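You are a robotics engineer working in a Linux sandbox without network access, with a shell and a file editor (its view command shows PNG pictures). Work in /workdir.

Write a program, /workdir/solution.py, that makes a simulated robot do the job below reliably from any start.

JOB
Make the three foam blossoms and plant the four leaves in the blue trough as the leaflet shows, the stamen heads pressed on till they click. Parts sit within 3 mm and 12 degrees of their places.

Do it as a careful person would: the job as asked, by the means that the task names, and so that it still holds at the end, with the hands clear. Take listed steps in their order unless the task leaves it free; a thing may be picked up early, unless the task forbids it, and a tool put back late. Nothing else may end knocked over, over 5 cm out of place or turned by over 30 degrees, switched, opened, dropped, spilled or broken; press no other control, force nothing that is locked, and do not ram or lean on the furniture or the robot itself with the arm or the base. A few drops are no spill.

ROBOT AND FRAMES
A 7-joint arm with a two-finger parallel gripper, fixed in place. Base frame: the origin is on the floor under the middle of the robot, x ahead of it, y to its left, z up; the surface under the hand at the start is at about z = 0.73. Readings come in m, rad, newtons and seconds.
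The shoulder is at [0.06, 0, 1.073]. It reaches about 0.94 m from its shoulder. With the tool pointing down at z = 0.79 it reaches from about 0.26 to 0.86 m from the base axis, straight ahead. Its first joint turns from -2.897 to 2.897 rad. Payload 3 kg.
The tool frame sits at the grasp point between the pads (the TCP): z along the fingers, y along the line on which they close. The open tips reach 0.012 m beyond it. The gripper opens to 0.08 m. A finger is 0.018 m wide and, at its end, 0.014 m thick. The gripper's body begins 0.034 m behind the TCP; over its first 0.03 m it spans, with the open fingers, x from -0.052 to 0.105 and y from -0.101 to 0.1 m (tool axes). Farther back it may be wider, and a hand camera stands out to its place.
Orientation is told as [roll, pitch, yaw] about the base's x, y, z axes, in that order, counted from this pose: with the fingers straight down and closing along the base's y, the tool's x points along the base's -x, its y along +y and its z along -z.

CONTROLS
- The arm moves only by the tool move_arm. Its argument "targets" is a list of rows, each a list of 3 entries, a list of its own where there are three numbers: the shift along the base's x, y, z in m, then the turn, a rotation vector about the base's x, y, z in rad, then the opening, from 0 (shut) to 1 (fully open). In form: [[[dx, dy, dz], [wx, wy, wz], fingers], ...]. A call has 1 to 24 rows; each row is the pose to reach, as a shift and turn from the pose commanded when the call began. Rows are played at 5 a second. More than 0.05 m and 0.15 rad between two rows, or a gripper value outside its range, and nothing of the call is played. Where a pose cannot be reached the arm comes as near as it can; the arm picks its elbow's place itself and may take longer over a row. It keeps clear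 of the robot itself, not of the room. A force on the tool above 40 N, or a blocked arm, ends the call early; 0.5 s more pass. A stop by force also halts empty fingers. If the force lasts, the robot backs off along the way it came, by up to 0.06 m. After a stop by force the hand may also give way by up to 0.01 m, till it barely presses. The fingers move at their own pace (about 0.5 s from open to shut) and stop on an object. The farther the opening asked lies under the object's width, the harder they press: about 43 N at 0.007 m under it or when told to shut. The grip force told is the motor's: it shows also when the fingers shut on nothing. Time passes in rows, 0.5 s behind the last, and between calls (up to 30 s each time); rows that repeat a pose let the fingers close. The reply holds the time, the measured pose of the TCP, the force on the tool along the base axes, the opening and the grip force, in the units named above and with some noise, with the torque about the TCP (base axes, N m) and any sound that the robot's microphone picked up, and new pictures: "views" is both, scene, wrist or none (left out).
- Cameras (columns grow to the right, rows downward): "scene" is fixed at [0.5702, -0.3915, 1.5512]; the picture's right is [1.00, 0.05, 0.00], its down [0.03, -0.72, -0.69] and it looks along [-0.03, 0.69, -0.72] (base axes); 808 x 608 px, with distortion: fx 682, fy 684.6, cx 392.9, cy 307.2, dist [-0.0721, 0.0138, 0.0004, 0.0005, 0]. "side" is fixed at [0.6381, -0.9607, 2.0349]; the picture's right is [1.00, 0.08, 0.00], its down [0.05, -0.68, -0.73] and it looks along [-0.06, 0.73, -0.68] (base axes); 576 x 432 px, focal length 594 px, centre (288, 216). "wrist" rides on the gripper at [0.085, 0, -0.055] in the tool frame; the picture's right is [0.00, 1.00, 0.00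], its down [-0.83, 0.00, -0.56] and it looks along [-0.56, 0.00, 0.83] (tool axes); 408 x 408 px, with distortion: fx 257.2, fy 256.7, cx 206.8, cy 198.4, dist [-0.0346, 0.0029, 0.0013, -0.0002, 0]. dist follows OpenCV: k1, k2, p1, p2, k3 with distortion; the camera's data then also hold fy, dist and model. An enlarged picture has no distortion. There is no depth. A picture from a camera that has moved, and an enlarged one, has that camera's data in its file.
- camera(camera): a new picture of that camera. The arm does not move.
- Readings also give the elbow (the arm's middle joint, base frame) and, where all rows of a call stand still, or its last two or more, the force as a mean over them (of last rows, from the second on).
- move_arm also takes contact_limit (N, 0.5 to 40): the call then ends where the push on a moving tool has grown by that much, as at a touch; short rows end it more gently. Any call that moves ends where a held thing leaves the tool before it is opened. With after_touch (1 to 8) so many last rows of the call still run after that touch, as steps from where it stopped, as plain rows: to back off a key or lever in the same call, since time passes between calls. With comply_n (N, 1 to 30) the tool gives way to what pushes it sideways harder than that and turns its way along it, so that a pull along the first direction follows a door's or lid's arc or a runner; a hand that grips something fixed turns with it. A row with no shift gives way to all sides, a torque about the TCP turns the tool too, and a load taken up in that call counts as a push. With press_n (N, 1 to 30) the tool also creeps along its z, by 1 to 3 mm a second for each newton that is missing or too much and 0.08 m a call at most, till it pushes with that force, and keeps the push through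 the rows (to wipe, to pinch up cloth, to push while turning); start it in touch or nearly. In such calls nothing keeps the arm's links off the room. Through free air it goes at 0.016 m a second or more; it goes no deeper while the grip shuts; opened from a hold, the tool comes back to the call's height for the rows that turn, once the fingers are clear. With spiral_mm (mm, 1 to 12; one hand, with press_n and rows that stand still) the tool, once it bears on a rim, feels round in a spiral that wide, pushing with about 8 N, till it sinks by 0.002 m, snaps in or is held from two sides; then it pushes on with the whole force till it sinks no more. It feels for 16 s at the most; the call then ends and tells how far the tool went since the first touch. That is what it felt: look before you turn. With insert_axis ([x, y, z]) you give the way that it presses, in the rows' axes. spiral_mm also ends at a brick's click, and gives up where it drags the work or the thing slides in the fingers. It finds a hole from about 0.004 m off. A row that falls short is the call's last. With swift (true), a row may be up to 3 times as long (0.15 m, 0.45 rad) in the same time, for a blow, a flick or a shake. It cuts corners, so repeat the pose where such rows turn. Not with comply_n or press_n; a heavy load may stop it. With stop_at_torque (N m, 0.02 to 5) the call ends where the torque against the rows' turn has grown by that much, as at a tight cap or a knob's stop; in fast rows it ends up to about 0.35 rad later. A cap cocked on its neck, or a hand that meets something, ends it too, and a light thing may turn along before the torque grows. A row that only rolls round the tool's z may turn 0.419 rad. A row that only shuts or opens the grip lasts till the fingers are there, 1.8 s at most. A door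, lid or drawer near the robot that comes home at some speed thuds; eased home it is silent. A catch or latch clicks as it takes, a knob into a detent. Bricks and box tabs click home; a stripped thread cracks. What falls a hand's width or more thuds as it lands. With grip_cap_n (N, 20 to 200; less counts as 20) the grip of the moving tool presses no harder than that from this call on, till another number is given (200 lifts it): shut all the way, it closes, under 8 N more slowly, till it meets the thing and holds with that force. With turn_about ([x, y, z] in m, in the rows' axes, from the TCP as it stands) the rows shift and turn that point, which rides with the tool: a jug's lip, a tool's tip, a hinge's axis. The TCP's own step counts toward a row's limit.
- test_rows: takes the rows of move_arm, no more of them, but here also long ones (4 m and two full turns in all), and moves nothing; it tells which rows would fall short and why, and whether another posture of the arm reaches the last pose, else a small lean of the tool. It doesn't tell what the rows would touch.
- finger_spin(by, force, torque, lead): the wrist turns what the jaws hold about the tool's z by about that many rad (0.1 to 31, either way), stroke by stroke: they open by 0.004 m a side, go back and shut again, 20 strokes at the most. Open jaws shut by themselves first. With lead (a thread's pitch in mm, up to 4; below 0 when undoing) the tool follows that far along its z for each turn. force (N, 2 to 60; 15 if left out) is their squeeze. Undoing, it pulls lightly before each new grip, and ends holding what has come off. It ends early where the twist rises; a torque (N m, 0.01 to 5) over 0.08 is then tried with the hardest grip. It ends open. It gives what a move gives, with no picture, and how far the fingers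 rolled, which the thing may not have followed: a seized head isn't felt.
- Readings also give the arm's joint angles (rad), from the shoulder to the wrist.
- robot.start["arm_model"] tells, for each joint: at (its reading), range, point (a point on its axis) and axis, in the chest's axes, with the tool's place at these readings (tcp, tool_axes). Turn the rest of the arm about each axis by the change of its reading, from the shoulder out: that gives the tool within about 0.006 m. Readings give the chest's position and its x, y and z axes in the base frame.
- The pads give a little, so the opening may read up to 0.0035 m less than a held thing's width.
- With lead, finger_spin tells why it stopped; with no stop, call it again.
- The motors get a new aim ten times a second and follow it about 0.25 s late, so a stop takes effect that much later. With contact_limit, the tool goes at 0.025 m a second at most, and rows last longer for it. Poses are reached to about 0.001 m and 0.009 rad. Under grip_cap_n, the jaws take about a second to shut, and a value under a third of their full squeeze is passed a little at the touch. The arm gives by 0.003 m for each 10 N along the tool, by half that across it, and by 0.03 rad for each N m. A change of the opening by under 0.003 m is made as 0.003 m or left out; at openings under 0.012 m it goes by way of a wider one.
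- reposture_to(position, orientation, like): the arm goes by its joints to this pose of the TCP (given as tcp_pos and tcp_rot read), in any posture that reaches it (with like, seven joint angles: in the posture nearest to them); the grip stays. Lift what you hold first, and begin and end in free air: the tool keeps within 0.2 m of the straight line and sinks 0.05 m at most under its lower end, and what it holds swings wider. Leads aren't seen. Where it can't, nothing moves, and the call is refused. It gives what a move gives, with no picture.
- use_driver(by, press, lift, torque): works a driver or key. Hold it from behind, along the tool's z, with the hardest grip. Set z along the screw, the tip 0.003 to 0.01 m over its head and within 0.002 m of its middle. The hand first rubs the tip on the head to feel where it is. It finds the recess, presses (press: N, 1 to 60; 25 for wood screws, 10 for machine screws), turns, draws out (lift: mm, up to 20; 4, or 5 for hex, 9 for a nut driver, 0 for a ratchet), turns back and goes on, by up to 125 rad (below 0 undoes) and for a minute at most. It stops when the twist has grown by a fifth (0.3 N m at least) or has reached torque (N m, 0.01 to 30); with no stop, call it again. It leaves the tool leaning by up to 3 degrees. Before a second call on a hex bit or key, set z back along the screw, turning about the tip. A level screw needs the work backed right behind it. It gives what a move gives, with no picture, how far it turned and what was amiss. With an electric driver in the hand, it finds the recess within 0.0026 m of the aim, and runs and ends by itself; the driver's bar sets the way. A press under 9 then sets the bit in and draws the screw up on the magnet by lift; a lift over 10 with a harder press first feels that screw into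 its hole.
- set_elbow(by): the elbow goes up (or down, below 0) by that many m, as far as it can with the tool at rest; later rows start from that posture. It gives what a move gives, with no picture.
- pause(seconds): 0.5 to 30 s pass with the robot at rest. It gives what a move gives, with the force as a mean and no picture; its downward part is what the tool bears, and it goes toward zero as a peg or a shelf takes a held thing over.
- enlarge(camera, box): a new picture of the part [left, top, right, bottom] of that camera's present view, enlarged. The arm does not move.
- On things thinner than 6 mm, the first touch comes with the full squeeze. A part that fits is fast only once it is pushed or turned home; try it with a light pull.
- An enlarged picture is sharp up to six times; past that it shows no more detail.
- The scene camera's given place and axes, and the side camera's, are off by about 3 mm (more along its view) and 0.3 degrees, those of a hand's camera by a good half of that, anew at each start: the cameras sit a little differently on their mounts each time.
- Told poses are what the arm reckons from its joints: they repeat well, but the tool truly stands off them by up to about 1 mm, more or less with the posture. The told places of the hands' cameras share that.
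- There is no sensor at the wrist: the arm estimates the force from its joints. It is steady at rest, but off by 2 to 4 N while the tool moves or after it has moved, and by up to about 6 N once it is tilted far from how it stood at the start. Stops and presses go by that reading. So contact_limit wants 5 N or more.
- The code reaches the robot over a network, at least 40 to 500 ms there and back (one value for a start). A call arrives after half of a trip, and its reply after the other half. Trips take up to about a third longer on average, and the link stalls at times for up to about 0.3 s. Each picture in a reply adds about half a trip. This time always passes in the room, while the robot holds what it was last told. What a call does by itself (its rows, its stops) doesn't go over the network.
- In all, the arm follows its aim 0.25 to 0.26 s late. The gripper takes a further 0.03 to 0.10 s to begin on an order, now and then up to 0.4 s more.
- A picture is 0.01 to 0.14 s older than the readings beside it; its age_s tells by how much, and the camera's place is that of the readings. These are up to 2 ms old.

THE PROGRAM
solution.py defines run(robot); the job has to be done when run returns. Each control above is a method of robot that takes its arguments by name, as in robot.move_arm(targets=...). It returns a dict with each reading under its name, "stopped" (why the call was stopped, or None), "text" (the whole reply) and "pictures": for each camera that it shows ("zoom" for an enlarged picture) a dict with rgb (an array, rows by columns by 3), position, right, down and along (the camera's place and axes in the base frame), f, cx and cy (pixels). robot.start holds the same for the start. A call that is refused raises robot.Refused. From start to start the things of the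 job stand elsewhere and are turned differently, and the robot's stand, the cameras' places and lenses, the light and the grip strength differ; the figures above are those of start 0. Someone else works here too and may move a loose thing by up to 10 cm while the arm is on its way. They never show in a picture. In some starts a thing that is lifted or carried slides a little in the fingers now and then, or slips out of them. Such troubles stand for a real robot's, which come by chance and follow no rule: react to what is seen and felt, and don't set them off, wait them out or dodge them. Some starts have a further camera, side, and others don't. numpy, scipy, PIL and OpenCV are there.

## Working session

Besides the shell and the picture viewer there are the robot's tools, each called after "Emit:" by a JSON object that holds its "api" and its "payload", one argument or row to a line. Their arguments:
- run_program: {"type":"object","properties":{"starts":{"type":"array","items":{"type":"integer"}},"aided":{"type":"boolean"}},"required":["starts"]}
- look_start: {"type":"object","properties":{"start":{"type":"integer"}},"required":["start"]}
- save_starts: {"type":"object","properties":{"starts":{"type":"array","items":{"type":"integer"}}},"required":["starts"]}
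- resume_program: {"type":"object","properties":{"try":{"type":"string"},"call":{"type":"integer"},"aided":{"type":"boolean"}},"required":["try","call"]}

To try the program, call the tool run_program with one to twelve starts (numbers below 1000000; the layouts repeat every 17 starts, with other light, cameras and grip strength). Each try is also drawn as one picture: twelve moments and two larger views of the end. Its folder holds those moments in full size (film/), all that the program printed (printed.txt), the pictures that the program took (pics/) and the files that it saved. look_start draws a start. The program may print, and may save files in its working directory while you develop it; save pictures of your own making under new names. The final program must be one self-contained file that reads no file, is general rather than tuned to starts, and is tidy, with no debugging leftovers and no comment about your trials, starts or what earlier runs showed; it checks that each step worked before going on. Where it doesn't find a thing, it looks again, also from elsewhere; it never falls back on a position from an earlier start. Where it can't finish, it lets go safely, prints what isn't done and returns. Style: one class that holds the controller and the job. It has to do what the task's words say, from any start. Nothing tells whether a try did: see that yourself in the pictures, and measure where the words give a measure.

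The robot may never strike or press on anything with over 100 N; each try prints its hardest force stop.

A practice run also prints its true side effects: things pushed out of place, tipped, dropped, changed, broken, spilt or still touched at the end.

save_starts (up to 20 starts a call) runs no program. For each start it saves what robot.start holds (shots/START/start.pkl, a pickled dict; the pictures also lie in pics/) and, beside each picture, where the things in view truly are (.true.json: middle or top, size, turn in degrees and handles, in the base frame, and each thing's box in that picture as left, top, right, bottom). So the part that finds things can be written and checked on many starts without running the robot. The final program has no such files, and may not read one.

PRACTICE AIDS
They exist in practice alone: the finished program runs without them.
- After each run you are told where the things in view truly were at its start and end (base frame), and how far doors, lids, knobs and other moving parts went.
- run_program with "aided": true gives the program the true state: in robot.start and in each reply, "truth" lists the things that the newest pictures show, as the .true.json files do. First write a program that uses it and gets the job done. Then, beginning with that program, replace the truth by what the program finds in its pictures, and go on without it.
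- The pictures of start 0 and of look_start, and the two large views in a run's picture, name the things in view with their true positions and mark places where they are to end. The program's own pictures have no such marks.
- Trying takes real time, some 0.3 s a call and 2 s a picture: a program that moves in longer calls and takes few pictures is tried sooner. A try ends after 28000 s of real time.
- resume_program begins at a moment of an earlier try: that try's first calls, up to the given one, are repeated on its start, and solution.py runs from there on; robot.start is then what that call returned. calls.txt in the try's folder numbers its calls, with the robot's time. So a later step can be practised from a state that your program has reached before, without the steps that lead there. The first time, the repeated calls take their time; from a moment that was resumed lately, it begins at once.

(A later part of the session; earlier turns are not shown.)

View /workdir/v/a.png

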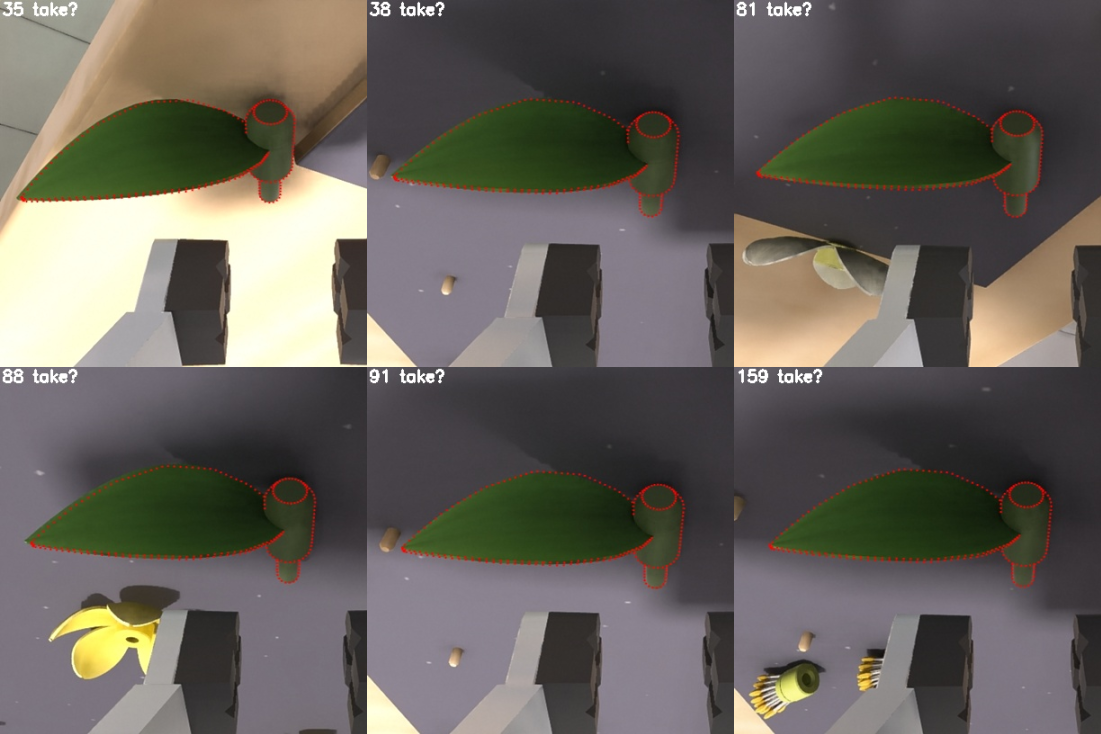

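```bash
cd /workdir && ls && wc -l src/*.py && cat b.sh t1.py
```

```text
__pycache__
b.sh
base.py
chk1.py
chk10.py
chk11.py
chk12.py
chk13.py
chk14.py
chk15.py
chk16.py
chk17.py
chk18.py
chk19.py
chk2.py
chk3.py
chk4.py
chk5.py
chk6.py
chk7.py
chk8.py
chk9.py
dbg.py
dev.py
ed1.py
ed2.py
ed3.py
ed4.py
ed5.py
ed6.py
ev.sh
fit2.py
fit3.py
fit4.py
fit5.py
fit6.py
fit_trough.py
hand1.py
hd1.py
hd2.py
last.sh
layouts.pkl
lg.sh
mem.py
mk.py
mont.py
off.py
off2.py
off3.py
off4.py
off5.py
pics
q1.py
runs
seg.sh
shapes.pkl
shapes2.pkl
shots
solution.py
src
src_032
src_033
st.py
start0
sub.py
t1.py
t2.py
tl.py
trough0.pkl
trough1.pkl
troughs.pkl
v
vw1.py
which
xbase.py
   142 src/a_geom.py
    68 src/b_kit.py
   114 src/c_view.py
    63 src/d_fit.py
    74 src/e_find.py
    68 src/f_arm.py
   138 src/g_room.py
    62 src/h_parts.py
   222 src/i_search.py
   280 src/j_grasp.py
   291 src/p_ctrl.py
    92 src/q_job.py
   286 src/r_hand.py
     4 src/z_run.py
  1904 total
cat src/[a-y]_*.py dbg.py ${1:-t1.py} > solution.py
def run(robot):
    f=fresh(robot); f.find_trough(); f.survey(); carry_on(f)
```

```bash
cd /workdir && cat src/r_hand.py
```

```text
    # ------------------------------------------------------------ handling

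    def go(self, goal, posture):
        """Goes through free air to the pose, in a posture like the given one."""
        self.travel(solve(self.arm, goal, posture[None], 12)[0][0])
        if not self.move(goal, rest=1):
            raise Trouble("the hand met something")

    def come_over(self, point):
        """Brings the tool to the point, pointing down."""
        tools = np.array([pose(point) @ spin(yaw) @ POINTING_DOWN for yaw in range(0, 360, 30)])
        postures, cost = self.best_postures(tools, self.things())
        cost += 9 * (hand_gap(tools, self.opening, self.things()) < 0)
        self.go(tools[cost.argmin()], postures[cost.argmin()])

    def take(self, part, placing):
        """Has a last look at the part from just over it, grips it and lifts it."""
        grasp, name = placing.grasp, NAMES[part.kind]
        self.set_fingers(grasp.spread)
        self.go(part.pose @ grasp.tools @ pose(UP * -APPROACH), placing.first)
        view, flat = behind(self.snap(middle_of(part), 0.045), self.others(part)), self.lies_flat(part)
        fit = refine(MODELS[part.kind], part.pose, [view], (2.5, 1.5, 1, 0.7, 0.5), shift=(0.6, 0.6, 0.15), tilt=0.4, twist=1,
                     axes=np.eye(3) if flat else None)
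        if fit.fit < 0.55:
            raise Trouble(f"the {name} is not where it was")
        part.pose, goal = fit.pose, fit.pose @ grasp.tools
        self.align(goal @ pose(UP * -0.02))
        if not self.move(goal, 0.005, 1, contact_limit=10) and distance(self.tool, goal) > 2 * MM:
            self.move(goal @ pose(UP * -APPROACH), 0.008)
            raise Trouble(f"the fingers met something beside the {name}")
        self.set_fingers(grasp.grip)
        self.loose = [other for other in self.loose if other is not part]
        self.held, part.grasp = part, grasp
        part.in_hand = part.seat = grasp.askew @ inverse(self.tool) @ part.pose
        self.move(shifted(self.tool, UP * 0.02), 0.005)
        self.move(shifted(self.tool, UP * 0.025), 0.012, 1)
        self.study_held()

    def gripping(self):
        return self.reply["finger_force"] > 0.45 and self.reply["grip_width"] > 0.2 * self.held.grasp.width

    def study_held(self):
        """Measures how the part sits in the fingers; gives how far it has shifted there."""
        part, before, width = self.held, self.held.in_hand, self.reply["grip_width"]
        part.pose = self.tool @ before
        if not self.gripping():
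            raise Trouble(f"the {NAMES[part.kind]} is not in the fingers")
        view = behind(self.snap(middle_of(part), 0.022 if part.kind == "head" else 0.04), self.others())
        fit = held_fit(part.kind, part.seat, view, max(0, 0.93 - width / part.grasp.width) * (part.kind != "head"))
        if fit.fit < 0.5:
            raise Trouble(f"the {NAMES[part.kind]} can't be made out in the fingers")
        part.in_hand, part.seat = inverse(view.tool) @ fit.pose, fit.seat
        if part.kind == "leaf" and part.grasp.grip == 0 and width > 4 * MM and abs(part.in_hand[1, 2]) < 0.12:
            part.in_hand = pose(part.in_hand[:3, 3] * [1, 0, 1], frame(part.in_hand[:3, 2] * [1, 0, 1], part.in_hand[:3, 0]))
        part.pose = view.tool @ part.in_hand
        return distance(before, part.in_hand) + 0.012 * np.linalg.norm(rotation_between(before, part.in_hand))

    def hover(self, slot, aside):
        """Brings the held part over the best target that its seat in the fingers allows."""
        part, measured = self.held, False
        for tries_left in range(5, -1, -1):
            grasp = Record(tools=inverse(part.in_hand)[None], cost=np.zeros(1), spread=part.grasp.spread[None])
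            placing = self.best_placing(part, grasp, self.targets(slot, part))
            if not placing:
                raise Trouble(f"no way to set the {NAMES[part.kind]} down")
            target = placing.target
            self.go(shifted(target.pose, target.way * (target.rise + HOVER)) @ inverse(part.in_hand), placing.last)
            if self.study_held() > 2 * MM and tries_left:
                continue
            slack = np.zeros(3) if target.role == "rest" else self.slack(target.pose[:3, 3])
            if slack is not None or measured or not tries_left:
                break
            self.follow_trough()
            measured = True
        aside = frame(target.way, (self.tool @ self.camera)[:3, 2])[:, :2] @ aside
        target.pose = shifted(target.pose, (0 if slack is None else slack) - aside)
        self.align(shifted(target.pose, target.way * (target.rise + HOVER)) @ inverse(part.in_hand))
        return target

    def lower(self, target):
        """Lowers the held part to the target. False, and back up, if it missed the pin or the hole:
        foam then gives way in the fingers, while a head stops the hand."""
        part, start = self.held, self.tool
        goal = target.pose @ inverse(part.in_hand)
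        if target.rise > 0:
            entered = shifted(goal, target.way * max(0.0, target.rise - 4.5 * MM))
            self.move(entered, 0.004, 1, contact_limit=7)
            if distance(self.tool, entered) > 2.5 * MM or part.kind != "head" and self.study_held() > 3 * MM:
                self.move(start, 0.005, 1)
                self.study_held()
                return False
        self.move(goal, 0.005, 1, contact_limit=7)
        return True

    def press(self, slot):
        """Presses on the stamen head with the tips of the shut fingers, step by step, till it clicks."""
        self.set_fingers(0)
        top = (self.trough @ slot.pose)[:3, 3] + UP * (HEAD_HEIGHT + PAD_TIP)
        self.come_over(top + UP * 0.015)
        self.move(shifted(self.tool, top + UP * 0.005 - self.tool[:3, 3]), 0.005, 2)
        clicks, idle, steps = self.clicks, self.reply["wrist_force"][2], 0
        while (self.clicks == clicks and steps < 13 and self.reply["wrist_force"][2] - idle < 30
               and self.tool[2, 3] > top[2] - 0.006 and not self.reply["stopped"]):
            self.step(-2 * MM)
            steps += 1
        self.step(steps * 2 * MM + 0.015)

    def let_go(self):
        part = self.held
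        self.set_fingers(part.grasp.spread)
        self.held, part.pose = None, self.tool @ part.in_hand
        self.loose.append(part)
        self.move(backed_off(self.tool), 0.008, 1)

    def put(self, slot):
        """Sets the held part down in the slot or on its way there, and gives the target."""
        for aside in TRIES:
            target = self.hover(slot, aside)
            if self.lower(target):
                self.let_go()
                return target
        raise Trouble(f"the {NAMES[self.held.kind]} keeps missing its place")

    def recover(self):
        """Gets the hand free and empty after a step that failed, and finds out where the part is."""
        part = self.held
        self.step(0.03, 4)
        if part and self.gripping():
            spot = self.free_spots(self.tool[:3, 3])[0]
            self.come_over(spot + UP * 0.075)
            lowest = min(part_points(part, self.tool @ part.in_hand)[:, 2].min(), self.tool[2, 3] - PAD_TIP)
            self.move(shifted(self.tool, UP * (spot[2] + 0.004 - lowest)), 0.005, 1, contact_limit=6)
            self.let_go()
            self.scan(spot)
        elif part:
            self.held = None
            self.set_fingers(part.grasp.spread + 0.01)
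            known = sum(other.kind == part.kind and other.sure for other in self.loose)
            self.scan(middle_of(part) * [1, 1, 0] + UP * MAT[2, 1])
            if sum(other.kind == part.kind and other.sure for other in self.loose) <= known:
                self.survey()

    # ------------------------------------------------------------ the job

    def lies_flat(self, part):
        point = part.pose[:3, 3]
        return (part.kind in LAYERS and part.sure and angle(part.pose[:3, 2], UP) < 6
                and abs(point[2] - support_height(point)) < 4 * MM and np.ptp(support_height(part_points(part))) == 0)

    def pick_out(self, slot):
        """A loose part for the slot, whose pose is known well enough to take it; first those in the way."""
        def effort(part):
            middle = middle_of(part)
            in_the_way = 20 * (box_gap(middle * [1, 1, 0], TROUGH) <= 0) + 2 * (box_gap(middle, LANE) < 0)
            return (0.5 * self.setbacks(part) + 0.2 * np.linalg.norm(middle - slot.pose[:3, 3])
                    + (-in_the_way if part.sure else 2))

        searches = 0
        for _ in range(12):
            choice = [part for part in self.loose if part.kind == slot.kind and part.sure
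                      or not part.sure and COLOURS[part.kind] == COLOURS[slot.kind] and self.setbacks(part) < 3 + searches]
            if not choice:
                if searches == 2:
                    break
                searches += 1
                self.search()
                continue
            part = min(choice, key=effort)
            point = middle_of(part)
            if self.lies_flat(part) and not self.setbacks(part):
                part.pose = levelled(part.pose, support_height(point))
                return part
            self.inspect(point)
            near = [part for part in self.loose if np.linalg.norm(middle_of(part) - point) < 0.042]
            found = [part for part in near if part.kind == slot.kind and part.sure]
            if found:
                return min(found, key=effort)
            self.awkward.append(point)
            if part.sure:
                self.scan(point)
        raise Missing(f"no {NAMES[slot.kind]} was found")

    def sits_well(self, part, slot, from_here=True):
        """Measures a part that was let go, if need be from two sides; whether it is in its place."""
        views, middle, head = [], apply(self.trough @ slot.pose, MODELS[part.kind].middle), part.kind == "head"
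        for here in (from_here and not head, False):
            views.append(self.snap(middle, 0.04) if here else self.look(middle, 0.04, 0.14, views, (35, 50) if head else (60, 90)))
            slack = self.slack(middle)
            if slack is None and not here:
                self.follow_trough()
                return self.sits_well(part, slot, False) if from_here else False
            place = shifted(self.trough @ slot.pose, np.zeros(3) if slack is None else slack)
            guesses = [place, part.pose] + [place @ spin(yaw) for yaw in (-14, 14, -28, 28) if not head]
            view = behind(views[-1], self.others(part))
            fit = max((refine(MODELS[part.kind], T, [view], FINE_REACHES if head else REACHES, shift=(1, 1, 0.3), tilt=3, twist=8)
                       for T in guesses), key=lambda fit: fit.fit)
            if fit.fit > 0.5:
                part.pose = fit.pose
                if is_at(part.kind, fit.pose, place):
                    return True
        return False

    def plant(self, part, slot):
        self.loose = [other for other in self.loose if other is not part]
        self.planted[slot.name], self.awkward = part, []

    def carry(self, slot):
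        """Takes a part as far towards the slot as one grasp allows."""
        part, clicks = self.pick_out(slot), self.clicks
        if slot.name and is_at(part.kind, part.pose, self.trough @ slot.pose):
            return self.plant(part, slot)
        try:
            placing = self.plan(part, slot)
        finally:
            self.awkward.append(middle_of(part))
        self.take(part, placing)
        if self.put(slot).role == "home" and (part.kind == "head" and self.clicks > clicks or self.sits_well(part, slot)):
            self.plant(part, slot)

    def review(self, slot):
        """Looks whether a part is still in its place; if it isn't, it counts as loose again."""
        if not self.sits_well(self.planted[slot.name], slot, False):
            self.loose.append(self.planted.pop(slot.name))

    def attempt(self, step, slot):
        """Tries a step. Where it fails, the hand is got free for the next."""
        for action in (lambda: step(slot), self.recover, self.recover):
            with suppress(Trouble, self.robot.Refused):
                return action()
        return self.recover()

    def fill(self, slot):
        """Brings a part to the slot, by way of other places where that takes a new grasp, and presses a head on."""
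        clicks, presses = self.clicks, 0
        for _ in range(24):
            if slot.name not in self.planted:
                self.attempt(self.carry, slot)
            elif slot.kind != "head" or self.clicks > clicks:
                return
            elif presses == 5:
                return print(f"No click was heard from the {slot.name}.")
            else:
                presses += 1
                self.attempt(self.press, slot)
                if self.clicks == clicks:
                    self.attempt(self.review, slot)
        raise Trouble(f"the {slot.name} could not be put in place")

    def clear_lane(self):
        """Fetches the parts from behind the trough while the stems are bare, as the blossoms would bar the way."""
        for _ in range(8):
            behind = [part for part in self.loose if part.sure and part.kind != "calyx" and box_gap(middle_of(part), LANE) < 0]
            if behind:
                self.attempt(self.carry, Record(kind=behind[0].kind, name=None, pose=behind[0].pose))

    def complete(self, kind):
        """Does one step of the leaflet, and makes good what has come out of place by its end."""
        slots = [slot for slot in make_slots() if slot.kind == kind]
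        for _ in range(4):
            for slot in slots:
                if slot.name not in self.planted:
                    self.fill(slot)
            for slot in slots if kind != "head" else []:
                self.attempt(self.review, slot)
            if all(slot.name in self.planted for slot in slots):
                return
        raise Trouble(f"a {NAMES[kind]} does not stay in place")

    def build(self):
        try:
            self.find_trough()
            self.survey()
            self.complete("leaf")
            self.clear_lane()
            for kind in (*LAYERS, "head", "leaf"):
                self.complete(kind)
        except (Trouble, Missing, self.robot.Refused) as trouble:
            print(f"Stopped: {trouble}.")
        if self.held:
            with suppress(Trouble):
                self.move(shifted(self.tool, UP * (BENCH[2, 1] - self.tool[2, 3])), 0.005, contact_limit=6)
            self.set_fingers(self.held.grasp.spread)
        self.step(0.04)
        undone = [slot.name for slot in make_slots() if slot.name not in self.planted]
        print("Not done: " + ", ".join(undone) if undone else "All parts are in place.")
```

```bash
cd /workdir && cat src/a_geom.py src/b_kit.py src/c_view.py src/d_fit.py
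```

```text
"""Builds the foam blossom kit: leaves, calyxes, petal layers and stamen heads, in the leaflet's order."""
import re
from contextlib import suppress
from types import SimpleNamespace as Record

import cv2
import numpy as np
from scipy.ndimage import distance_transform_edt
from scipy.spatial import cKDTree
from scipy.spatial.transform import Rotation

MM = 0.001
UP = np.array([0.0, 0.0, 1.0])


# ---------------------------------------------------------------- poses (4 x 4 matrices)

def unit(v):
    v = np.asarray(v, float)
    return v / np.maximum(np.linalg.norm(v, axis=-1, keepdims=True), 1e-12)


def pose(position=(0, 0, 0), axes=np.eye(3)):
    T = np.eye(4)
    T[:3, :3], T[:3, 3] = axes, position
    return T


def turn(vector):
    return pose(axes=cv2.Rodrigues(np.asarray(vector, float))[0])


def spin(degrees):
    return turn(UP * np.radians(degrees))


def shifted(T, shift):
    return pose(shift) @ T


def nudged(T, step, pivot=(0, 0, 0)):
    """T shifted by step[:3] and turned by step[3:6], in the outer frame, about a pivot of its own."""
    return pose(apply(T, pivot) + step[:3], turn(step[3:6])[:3, :3] @ T[:3, :3]) @ inverse(pose(pivot))


def inverse(T):
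    return np.linalg.inv(T)


def apply(T, points):
    return np.asarray(points, float) @ T[:3, :3].T + T[:3, 3]


def rotation_between(A, B):
    return Rotation.from_matrix(B[:3, :3] @ A[:3, :3].T).as_rotvec()


def distance(A, B):
    return float(np.linalg.norm(A[:3, 3] - B[:3, 3]))


def angle(a, b):
    return float(np.degrees(np.arccos(np.clip(unit(a) @ unit(b), -1, 1))))


def heading(v):
    return float(np.degrees(np.arctan2(v[1], v[0])))


def bearing(degrees):
    return np.array([np.cos(np.radians(degrees)), np.sin(np.radians(degrees)), 0.0])


def levelled(T, height):
    """T set upright at that height."""
    return pose(np.r_[T[:2, 3], height]) @ spin(heading(T[:3, 0]))


def wrapped(degrees, period=360.0):
    return (degrees + period / 2) % period - period / 2


def frame(z, x):
    """Axes with the given z, and x as near to the given one as can be."""
    z = unit(z)
    y = unit(np.cross(z, x))
    return np.column_stack([np.cross(y, z), y, z])


# ---------------------------------------------------------------- meshes (built in mm)

def grid_faces(rows, columns, closed):
    i, j = np.meshgrid(np.arange(rows - 1), np.arange(columns - (not closed)), indexing="ij")
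    a, b = (i * columns + j).ravel(), (i * columns + (j + 1) % columns).ravel()
    return np.concatenate([np.column_stack([a, b, b + columns]), np.column_stack([a, b + columns, a + columns])])


def surface(points, closed=False):
    points = np.asarray(points, float)
    return points.reshape(-1, 3), grid_faces(*points.shape[:2], closed)


def lathe(profile, at=(0, 0), sides=20):
    """The solid of revolution of (radius, height) pairs."""
    a = np.linspace(0, 2 * np.pi, sides, endpoint=False)
    rings = [np.column_stack([at[0] + max(r, 0.01) * np.cos(a), at[1] + max(r, 0.01) * np.sin(a), z + 0 * a])
             for r, z in profile]
    return surface(rings, closed=True)


def spread_out(points, count):
    """So many of the points, as far apart as may be."""
    chosen, apart = [], np.linalg.norm(points - points.mean(0), axis=1) + 1
    for _ in range(count):
        chosen.append(points[apart.argmax()])
        apart = np.minimum(apart, np.linalg.norm(points - chosen[-1], axis=1))
    return np.array(chosen)


def mesh(pieces, spacing, crease=35):
    """Joins pieces, and lays sample points along all edges that could show as a contour."""
    starts = np.cumsum([0] + [len(v) for v, _ in pieces])
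    vertices = np.concatenate([v for v, _ in pieces]) * MM
    faces = np.concatenate([f + s for (_, f), s in zip(pieces, starts)])
    corners = vertices[faces]
    normals = unit(np.cross(corners[:, 1] - corners[:, 0], corners[:, 2] - corners[:, 0]) * 1e9)
    sides = {}
    for index, face in enumerate(faces):
        for k in range(3):
            sides.setdefault(tuple(sorted((face[k], face[k - 1]))), []).append(index)
    ends, beside = np.array(list(sides)), np.array([(f[0], f[-1]) for f in sides.values()])
    bend = np.sum(normals[beside[:, 0]] * normals[beside[:, 1]], 1)
    sharp = (beside[:, 0] == beside[:, 1]) | (bend < np.cos(np.radians(crease)))
    length = np.linalg.norm(vertices[ends[:, 1]] - vertices[ends[:, 0]], axis=1) / MM
    count = np.ceil(length / spacing).astype(int) * (length > 0.1) * (sharp | (bend < 0.99999))
    edge = np.repeat(np.arange(len(ends)), count)
    share = np.concatenate([(np.arange(n) + 0.5) / n for n in count if n])[:, None]
    first, second = vertices[ends[edge, 0]], vertices[ends[edge, 1]]
    points = first + (second - first) * share
    return Record(vertices=vertices, faces=faces, normals=normals, points=points, tangents=unit(second - first),
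                  beside=beside[edge], sharp=sharp[edge], hull=spread_out(points, 120),
                  middle=(vertices.min(0) + vertices.max(0)) / 2)


# ---------------------------------------------------------------- the kit (mm)
# The trough's frame: origin in the middle of the soil, x along it to the right, y towards the leaflet.

HOLES = ((-125, -30), (-45, -30), (45, -30), (125, -30))
LEAF_HEADINGS = (-145, -105, -75, -35)
STEMS = ((-95, 22, 30), (0, 22, 48), (95, 22, 30))
PIN_LENGTH, LEAF_PIN = 40.3, 16 * MM
LAYERS = ("calyx", "large", "medium", "small")
NAMES = dict(leaf="leaf", calyx="calyx", large="large petal layer", medium="medium petal layer",
             small="small petal layer", head="stamen head")
LAYER_HEADINGS = dict(calyx=0, large=0, medium=36, small=0)
HUBS = dict(calyx=(7.55, 11.8), large=(6.2, 7.2), medium=(6.2, 7.2), small=(6.2, 7.2))
# A blade: its thickness, its cupping, and along its rib the radius, the height and the half width.
BLADES = dict(
    calyx=(0.6, 0.19, [(5.3, 9.7, 3.5), (7.1, 9.8, 4.5), (8.9, 9.7, 4.7), (11.2, 9.4, 4.0), (13.6, 9.0, 2.7),
                       (15.3, 8.6, 1.5), (16.5, 8.3, 0.6), (17.1, 8.1, 0.1)]),
    large=(0.95, 0.1, [(5.0, 1.3, 2.5), (9.3, 1.3, 6.5), (13.6, 1.8, 8.3), (19.2, 3.2, 10.1), (24.4, 5.8, 10.6),
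                       (27.6, 8.7, 8.4), (29.3, 11.1, 5.0), (30.0, 12.3, 0.6)]),
    medium=(0.95, 0.1, [(3.9, 0.9, 2.5), (8.0, 1.2, 5.3), (12.0, 1.9, 7.0), (17.1, 3.7, 8.8), (21.4, 6.9, 8.8),
                        (23.7, 10.3, 6.7), (24.5, 12.9, 4.1), (24.6, 14.2, 0.6)]),
    small=(0.95, 0.12, [(3.6, 1.1, 2.0), (7.2, 1.1, 4.3), (10.8, 2.0, 5.8), (15.0, 4.5, 7.3), (18.1, 8.2, 6.9),
                        (19.6, 11.5, 5.1), (20.0, 14.0, 3.2), (20.1, 15.2, 0.4)]),
    leaf=(0.8, 0.16, [(1.1, 9.5, 2.5), (8.3, 14.1, 9.1), (15.9, 17.8, 12.9), (26.6, 21.6, 13.6), (37.7, 23.8, 10.2),
                      (46.2, 24.4, 5.9), (51.9, 24.2, 2.3), (54.7, 24.0, 0.3)]))


def blade(kind, degrees=0):
    thickness, cupping, stations = BLADES[kind]
    radius, height, half = np.array(stations).T[:, :, None]
    slope = np.arctan2(np.gradient(height, axis=0), np.gradient(radius, axis=0))
    across = np.array([-1, -0.5, 0, 0.5, 1, 1, 0.5, 0, -0.5, -1])
    lift = cupping * half * across ** 2 + np.repeat([0.5, -0.5], 5) * thickness
    points = np.dstack([radius - np.sin(slope) * lift, half * across, height + np.cos(slope) * lift])
    return surface(apply(spin(degrees), points), closed=True)


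def part_mesh(kind):
    if kind == "leaf":
        return mesh([lathe([(0, -16), (1.55, -16), (3, -14), (3, 0), (6, 0), (6, 17), (4, 20), (0, 20)], sides=16),
                     blade(kind)], 1.5)
    if kind == "head":
        return mesh([lathe([(2.2, 1), (3.2, 0), (5.6, 0), (6.1, 0.5), (6.1, 8.1), (6, 8.1), (5.6, 10.9), (4.9, 10.9),
                            (7.7, 21), (7.1, 22.2), (3.6, 23.6), (0, 24.4)])], 1.0)
    radius, height = HUBS[kind]
    hub = lathe([(2.18, 0), (radius, 0), (radius, height), (2.18, height), (2.18, 0)])
    return mesh([hub] + [blade(kind, 72 * k) for k in range(5)], 1.5)


def trough_mesh():
    def outline(length, width, radius, z):
        return [(sx * (length - radius) + radius * np.cos(a), sy * (width - radius) + radius * np.sin(a), z)
                for k, (sx, sy) in enumerate([(1, 1), (-1, 1), (-1, -1), (1, -1)])
                for a in (np.linspace(0, 1, 5) + k) * np.pi / 2]
    pieces = [surface([outline(147, 50, 12, -40), outline(147, 50, 12, 0), outline(142.8, 45.8, 7.9, 0)], closed=True),
              surface([outline(142.8, 45.8, 7.9, -0.01), outline(0.04, 0.04, 0.02, -0.01)], closed=True)]
    pieces += [lathe([(5.25, 0), (3.2, 0)], hole, 16) for hole in HOLES]
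    return mesh(pieces + stem_pieces(), 3)


def stem_pieces():
    return [lathe([(2.9, 0), (2.9, z - 5), (5.6, z), (1.75, z), (1.75, z + PIN_LENGTH - 2), (0.4, z + PIN_LENGTH)],
                  (x, y), 12) for x, y, z in STEMS]


MODELS = {kind: part_mesh(kind) for kind in LAYERS + ("leaf", "head")}
MODELS.update(trough=trough_mesh(), stems=mesh(stem_pieces(), 1))


# ---------------------------------------------------------------- pictures

def make_view(picture):
    """A picture as a pinhole view, with its colours in Lab."""
    rgb = np.ascontiguousarray(picture["rgb"])
    focal = np.array([picture["f"], picture.get("fy", picture["f"])], float)
    centre = np.array([picture["cx"], picture["cy"]], float) - 0.5
    if "dist" in picture:
        matrix = np.array([[focal[0], 0, centre[0]], [0, focal[1], centre[1]], [0, 0, 1]])
        maps = cv2.initUndistortRectifyMap(matrix, np.array(picture["dist"], float), None, matrix,
                                           rgb.shape[1::-1], cv2.CV_32FC1)
        rgb = cv2.remap(rgb, *maps, cv2.INTER_CUBIC, borderMode=cv2.BORDER_REPLICATE)
    axes = Rotation.from_matrix(np.column_stack([picture[k] for k in ("right", "down", "along")])).as_matrix()
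    told = pose(picture["position"], axes)
    lab = cv2.cvtColor(cv2.GaussianBlur(rgb.astype(np.float32) / 255, (0, 0), 0.7), cv2.COLOR_RGB2Lab)
    return Record(rgb=rgb, lab=lab, focal=focal, centre=centre, told=told, eye=told, size=np.array(rgb.shape[1::-1]),
                  screens=[], depth=np.full(rgb.shape[:2], 9, np.float32))


def pixels(view, points, eye=None):
    eye = view.eye if eye is None else eye
    local = (np.asarray(points, float) - eye[:3, 3]) @ eye[:3, :3]
    return local[..., :2] / np.maximum(local[..., 2:], 1e-3) * view.focal + view.centre


def rays(view, uv):
    flat = (np.asarray(uv, float) - view.centre) / view.focal
    return unit(np.concatenate([flat, np.ones_like(flat[..., :1])], -1) @ view.eye[:3, :3].T)


def at_height(view, uv, z):
    ray = rays(view, uv)
    return view.eye[:3, 3] + ray * (z - view.eye[2, 3]) / np.minimum(ray[..., 2:], -1e-3)


def sample(image, uv):
    flat = np.asarray(uv, np.float32).reshape(-1, 2)
    padded = np.resize(flat, (len(flat) // 512 + 1, 512, 2))
    values = cv2.remap(image, padded, None, cv2.INTER_LINEAR, borderMode=cv2.BORDER_REPLICATE)
    return values.reshape(-1, *image.shape[2:])[:len(flat)].reshape(*np.shape(uv)[:-1], *image.shape[2:])


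def in_picture(view, uv, margin=2):
    return np.all((uv >= margin) & (uv <= view.size - 1 - margin), -1)


def in_sight(view, points):
    """Whether each point lies in the picture, with no known part and no screen (a pose and boxes) before it."""
    uv = pixels(view, points)
    seen = in_picture(view, uv) & (sample(view.depth, uv) > np.linalg.norm(points - view.eye[:3, 3], axis=-1))
    for T, solids in view.screens:
        seen &= ~screened(apply(inverse(T), view.eye[:3, 3]), apply(inverse(T), points), solids)
    return seen


def silhouette(view, model, T):
    mask = np.zeros(view.rgb.shape[:2], np.uint8)
    uv = np.clip(pixels(view, apply(T, model.vertices)), -2000, 3000)
    for triangle in np.round(uv[model.faces] * 8).astype(np.int32):
        cv2.fillConvexPoly(mask, triangle, 1, shift=3)
    return mask


def behind(view, parts):
    """The view, told which of these parts shows at each pixel (from 1 on) and how far it is."""
    image = np.full((*view.rgb.shape[:2], 2), (9, 0), np.float32)
    corners = [apply(part.pose, MODELS[part.kind].vertices)[MODELS[part.kind].faces] for part in parts]
    owner = np.repeat(np.arange(len(parts)) + 1.0, [len(each) for each in corners])
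    corners = np.concatenate([np.zeros((0, 3, 3))] + corners)
    uv, far = np.clip(pixels(view, corners), -2000, 3000), np.linalg.norm(corners - view.eye[:3, 3], axis=2).max(1)
    shown = np.flatnonzero(in_picture(view, uv, -20).any(1))
    for k in shown[np.argsort(-far[shown])]:
        cv2.fillConvexPoly(image, np.round(uv[k] * 8).astype(np.int32), (far[k], owner[k]), shift=3)
    return Record(**{**vars(view), "depth": cv2.erode(image[..., 0], np.ones((9, 9))), "owner": image[..., 1].astype(int)})


def contour(view, model, T):
    """The model's sample points that show as edges: their numbers, pixels and normals in the picture."""
    eye = apply(inverse(T), view.eye[:3, 3])
    corners = model.vertices[model.faces] - eye
    facing = np.sum(model.normals * corners[:, 0], 1) < 0
    index = np.flatnonzero(model.sharp | (facing[model.beside[:, 0]] != facing[model.beside[:, 1]]))
    points = apply(T, model.points[index])
    uv, keep = pixels(view, points), in_sight(view, points)
    index, uv = index[keep], uv[keep]
    sight = model.points[index] - eye
    walls = np.cross(corners, np.roll(corners, 1, 1))
    volume = np.sum(walls[:, 0] * corners[:, 1], 1)
    weights = np.einsum("pk,fck->cpf", sight, walls / np.where(np.abs(volume) < 1e-18, 1e-18, volume)[:, None, None],
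                        optimize=True)
    nearer = 1 + 0.5 * MM / np.linalg.norm(sight, axis=1, keepdims=True)
    hidden = np.any((weights.min(0) > 1e-4) & (weights.sum(0) > nearer), 1)
    index, uv = index[~hidden], uv[~hidden]
    along = unit(pixels(view, apply(T, model.points[index] + model.tangents[index] * 1e-4)) - uv)
    return index, uv, np.column_stack([along[:, 1], -along[:, 0]])


def nearest_edges(view, uv, normals, reach):
    """How far along each normal the best colour edge lies (pixels), and how strong it is."""
    reach = int(np.ceil(reach))
    steps = np.arange(-reach - 2, reach + 3)
    line = uv[:, None] + steps[None, :, None] * normals[:, None]
    side = normals[:, None, ::-1] * [1.2, -1.2]
    colours = (sample(view.lab, line - side) + sample(view.lab, line) + sample(view.lab, line + side)) / 3
    slope = np.linalg.norm((colours[:, 2:] - colours[:, :-2]) * [0.7, 1, 1], axis=2)
    middle = slope[:, 1:-1]
    peaks = (middle >= slope[:, :-2]) & (middle >= slope[:, 2:])
    merit = peaks * np.sqrt(middle) * np.exp(-0.5 * (steps[2:-2] / (0.6 * reach)) ** 2)
    best, rows = merit.argmax(1), np.arange(len(uv))
    before, peak, after = slope[rows, best], slope[rows, best + 1], slope[rows, best + 2]
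    fraction = 0.5 * (before - after) / np.minimum(before - 2 * peak + after, -1e-6)
    return best - reach + np.clip(fraction, -0.5, 0.5), peak * peaks[rows, best]


# ---------------------------------------------------------------- fitting models to pictures

REACHES, FINE_REACHES = (3, 2, 1.2, 0.7, 0.5), (3, 2, 1.2, 0.7, 0.4, 0.25)


def squashed(T, axis, share):
    """T with the thing squeezed by that share along the axis, about its own origin."""
    return pose(T[:3, 3], (np.eye(3) - share * np.outer(axis, axis)) @ T[:3, :3])


def edge_equations(view, model, T, reach):
    """For each edge point seen: the point, its pixel's gradient, the miss in pixels and a weight."""
    index, uv, normals = contour(view, model, T)
    points = apply(T, model.points[index])
    if not len(index):
        return points, points, np.zeros(0), np.zeros(0), 1.0
    local = apply(inverse(view.eye), points)
    scaled = normals * view.focal / local[:, 2:]
    gradient = np.column_stack([scaled, -np.sum(scaled * local[:, :2], 1) / local[:, 2]]) @ view.eye[:3, :3].T
    reach = max(2.0, reach * view.focal[0] / np.median(local[:, 2]))
    miss, strength = nearest_edges(view, uv, normals, reach)
    return points, gradient, miss, np.clip((strength - 1) / 8, 0, 1), reach


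def robust_step(jacobian, miss, weight, scale, stiffness, offset):
    """Least squares that discounts stray edges, with a pull of offset + step towards nil."""
    step = np.zeros(jacobian.shape[1])
    for widen in (4, 2, 1.4, 1, 1, 1):
        trust = jacobian.T * (weight / (1 + ((miss - jacobian @ step) / (scale * widen)) ** 2))
        step = np.linalg.solve(trust @ jacobian + np.diag(stiffness), trust @ miss - stiffness * offset)
    return step


def refine(model, T, views, reaches=REACHES, shift=5.0, tilt=20.0, twist=20.0, axes=None, pivot=(0, 0, 0),
           axis=UP, squash=0.0, squash_doubt=1e-5):
    """Moves the model till its contours lie on the pictures' edges, turning it about a pivot of its own. Doubts and
    reaches are in mm and degrees; the shift's doubt may differ along the axes, else across and along the line of sight."""
    doubt, offset = np.r_[np.ones(3) * shift * MM, np.radians([tilt, tilt, twist]), squash_doubt], np.zeros(7)
    if axes is None:
        axes = frame(apply(T, model.middle) - views[0].eye[:3, 3], views[0].eye[:3, 0])
    for reach in reaches:
        rows = []
        for view in views:
            points, gradient, miss, weight, span = edge_equations(view, model, squashed(T, axis, squash), reach * MM)
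            jacobian = np.column_stack([gradient @ axes, np.cross(points - apply(T, pivot), gradient),
                                        -(gradient @ axis) * ((points - T[:3, 3]) @ axis)])
            rows.append((jacobian, miss, weight * 0.2, np.full(len(miss), max(0.5, span / 5))))
        step = robust_step(*map(np.concatenate, zip(*rows)), doubt ** -2.0, offset)
        offset += step
        T, squash = nudged(T, np.r_[axes @ step[:3], step[3:6]], pivot), squash + step[6]
    return Record(pose=T, squash=squash, fit=edge_fit(model, squashed(T, axis, squash), views, min(0.7, 1.4 * reaches[-1])))


def edge_fit(model, T, views, reach=0.7):
    """The share of the model's contour that lies on an edge."""
    hits = []
    for view in views:
        _, _, miss, weight, span = edge_equations(view, model, T, reach * MM)
        hits.append((np.abs(miss) < 0.65 * span) * np.minimum(1, 3 * weight))
    hits = np.concatenate(hits)
    return float(hits.sum() / max(len(hits), 30))
```

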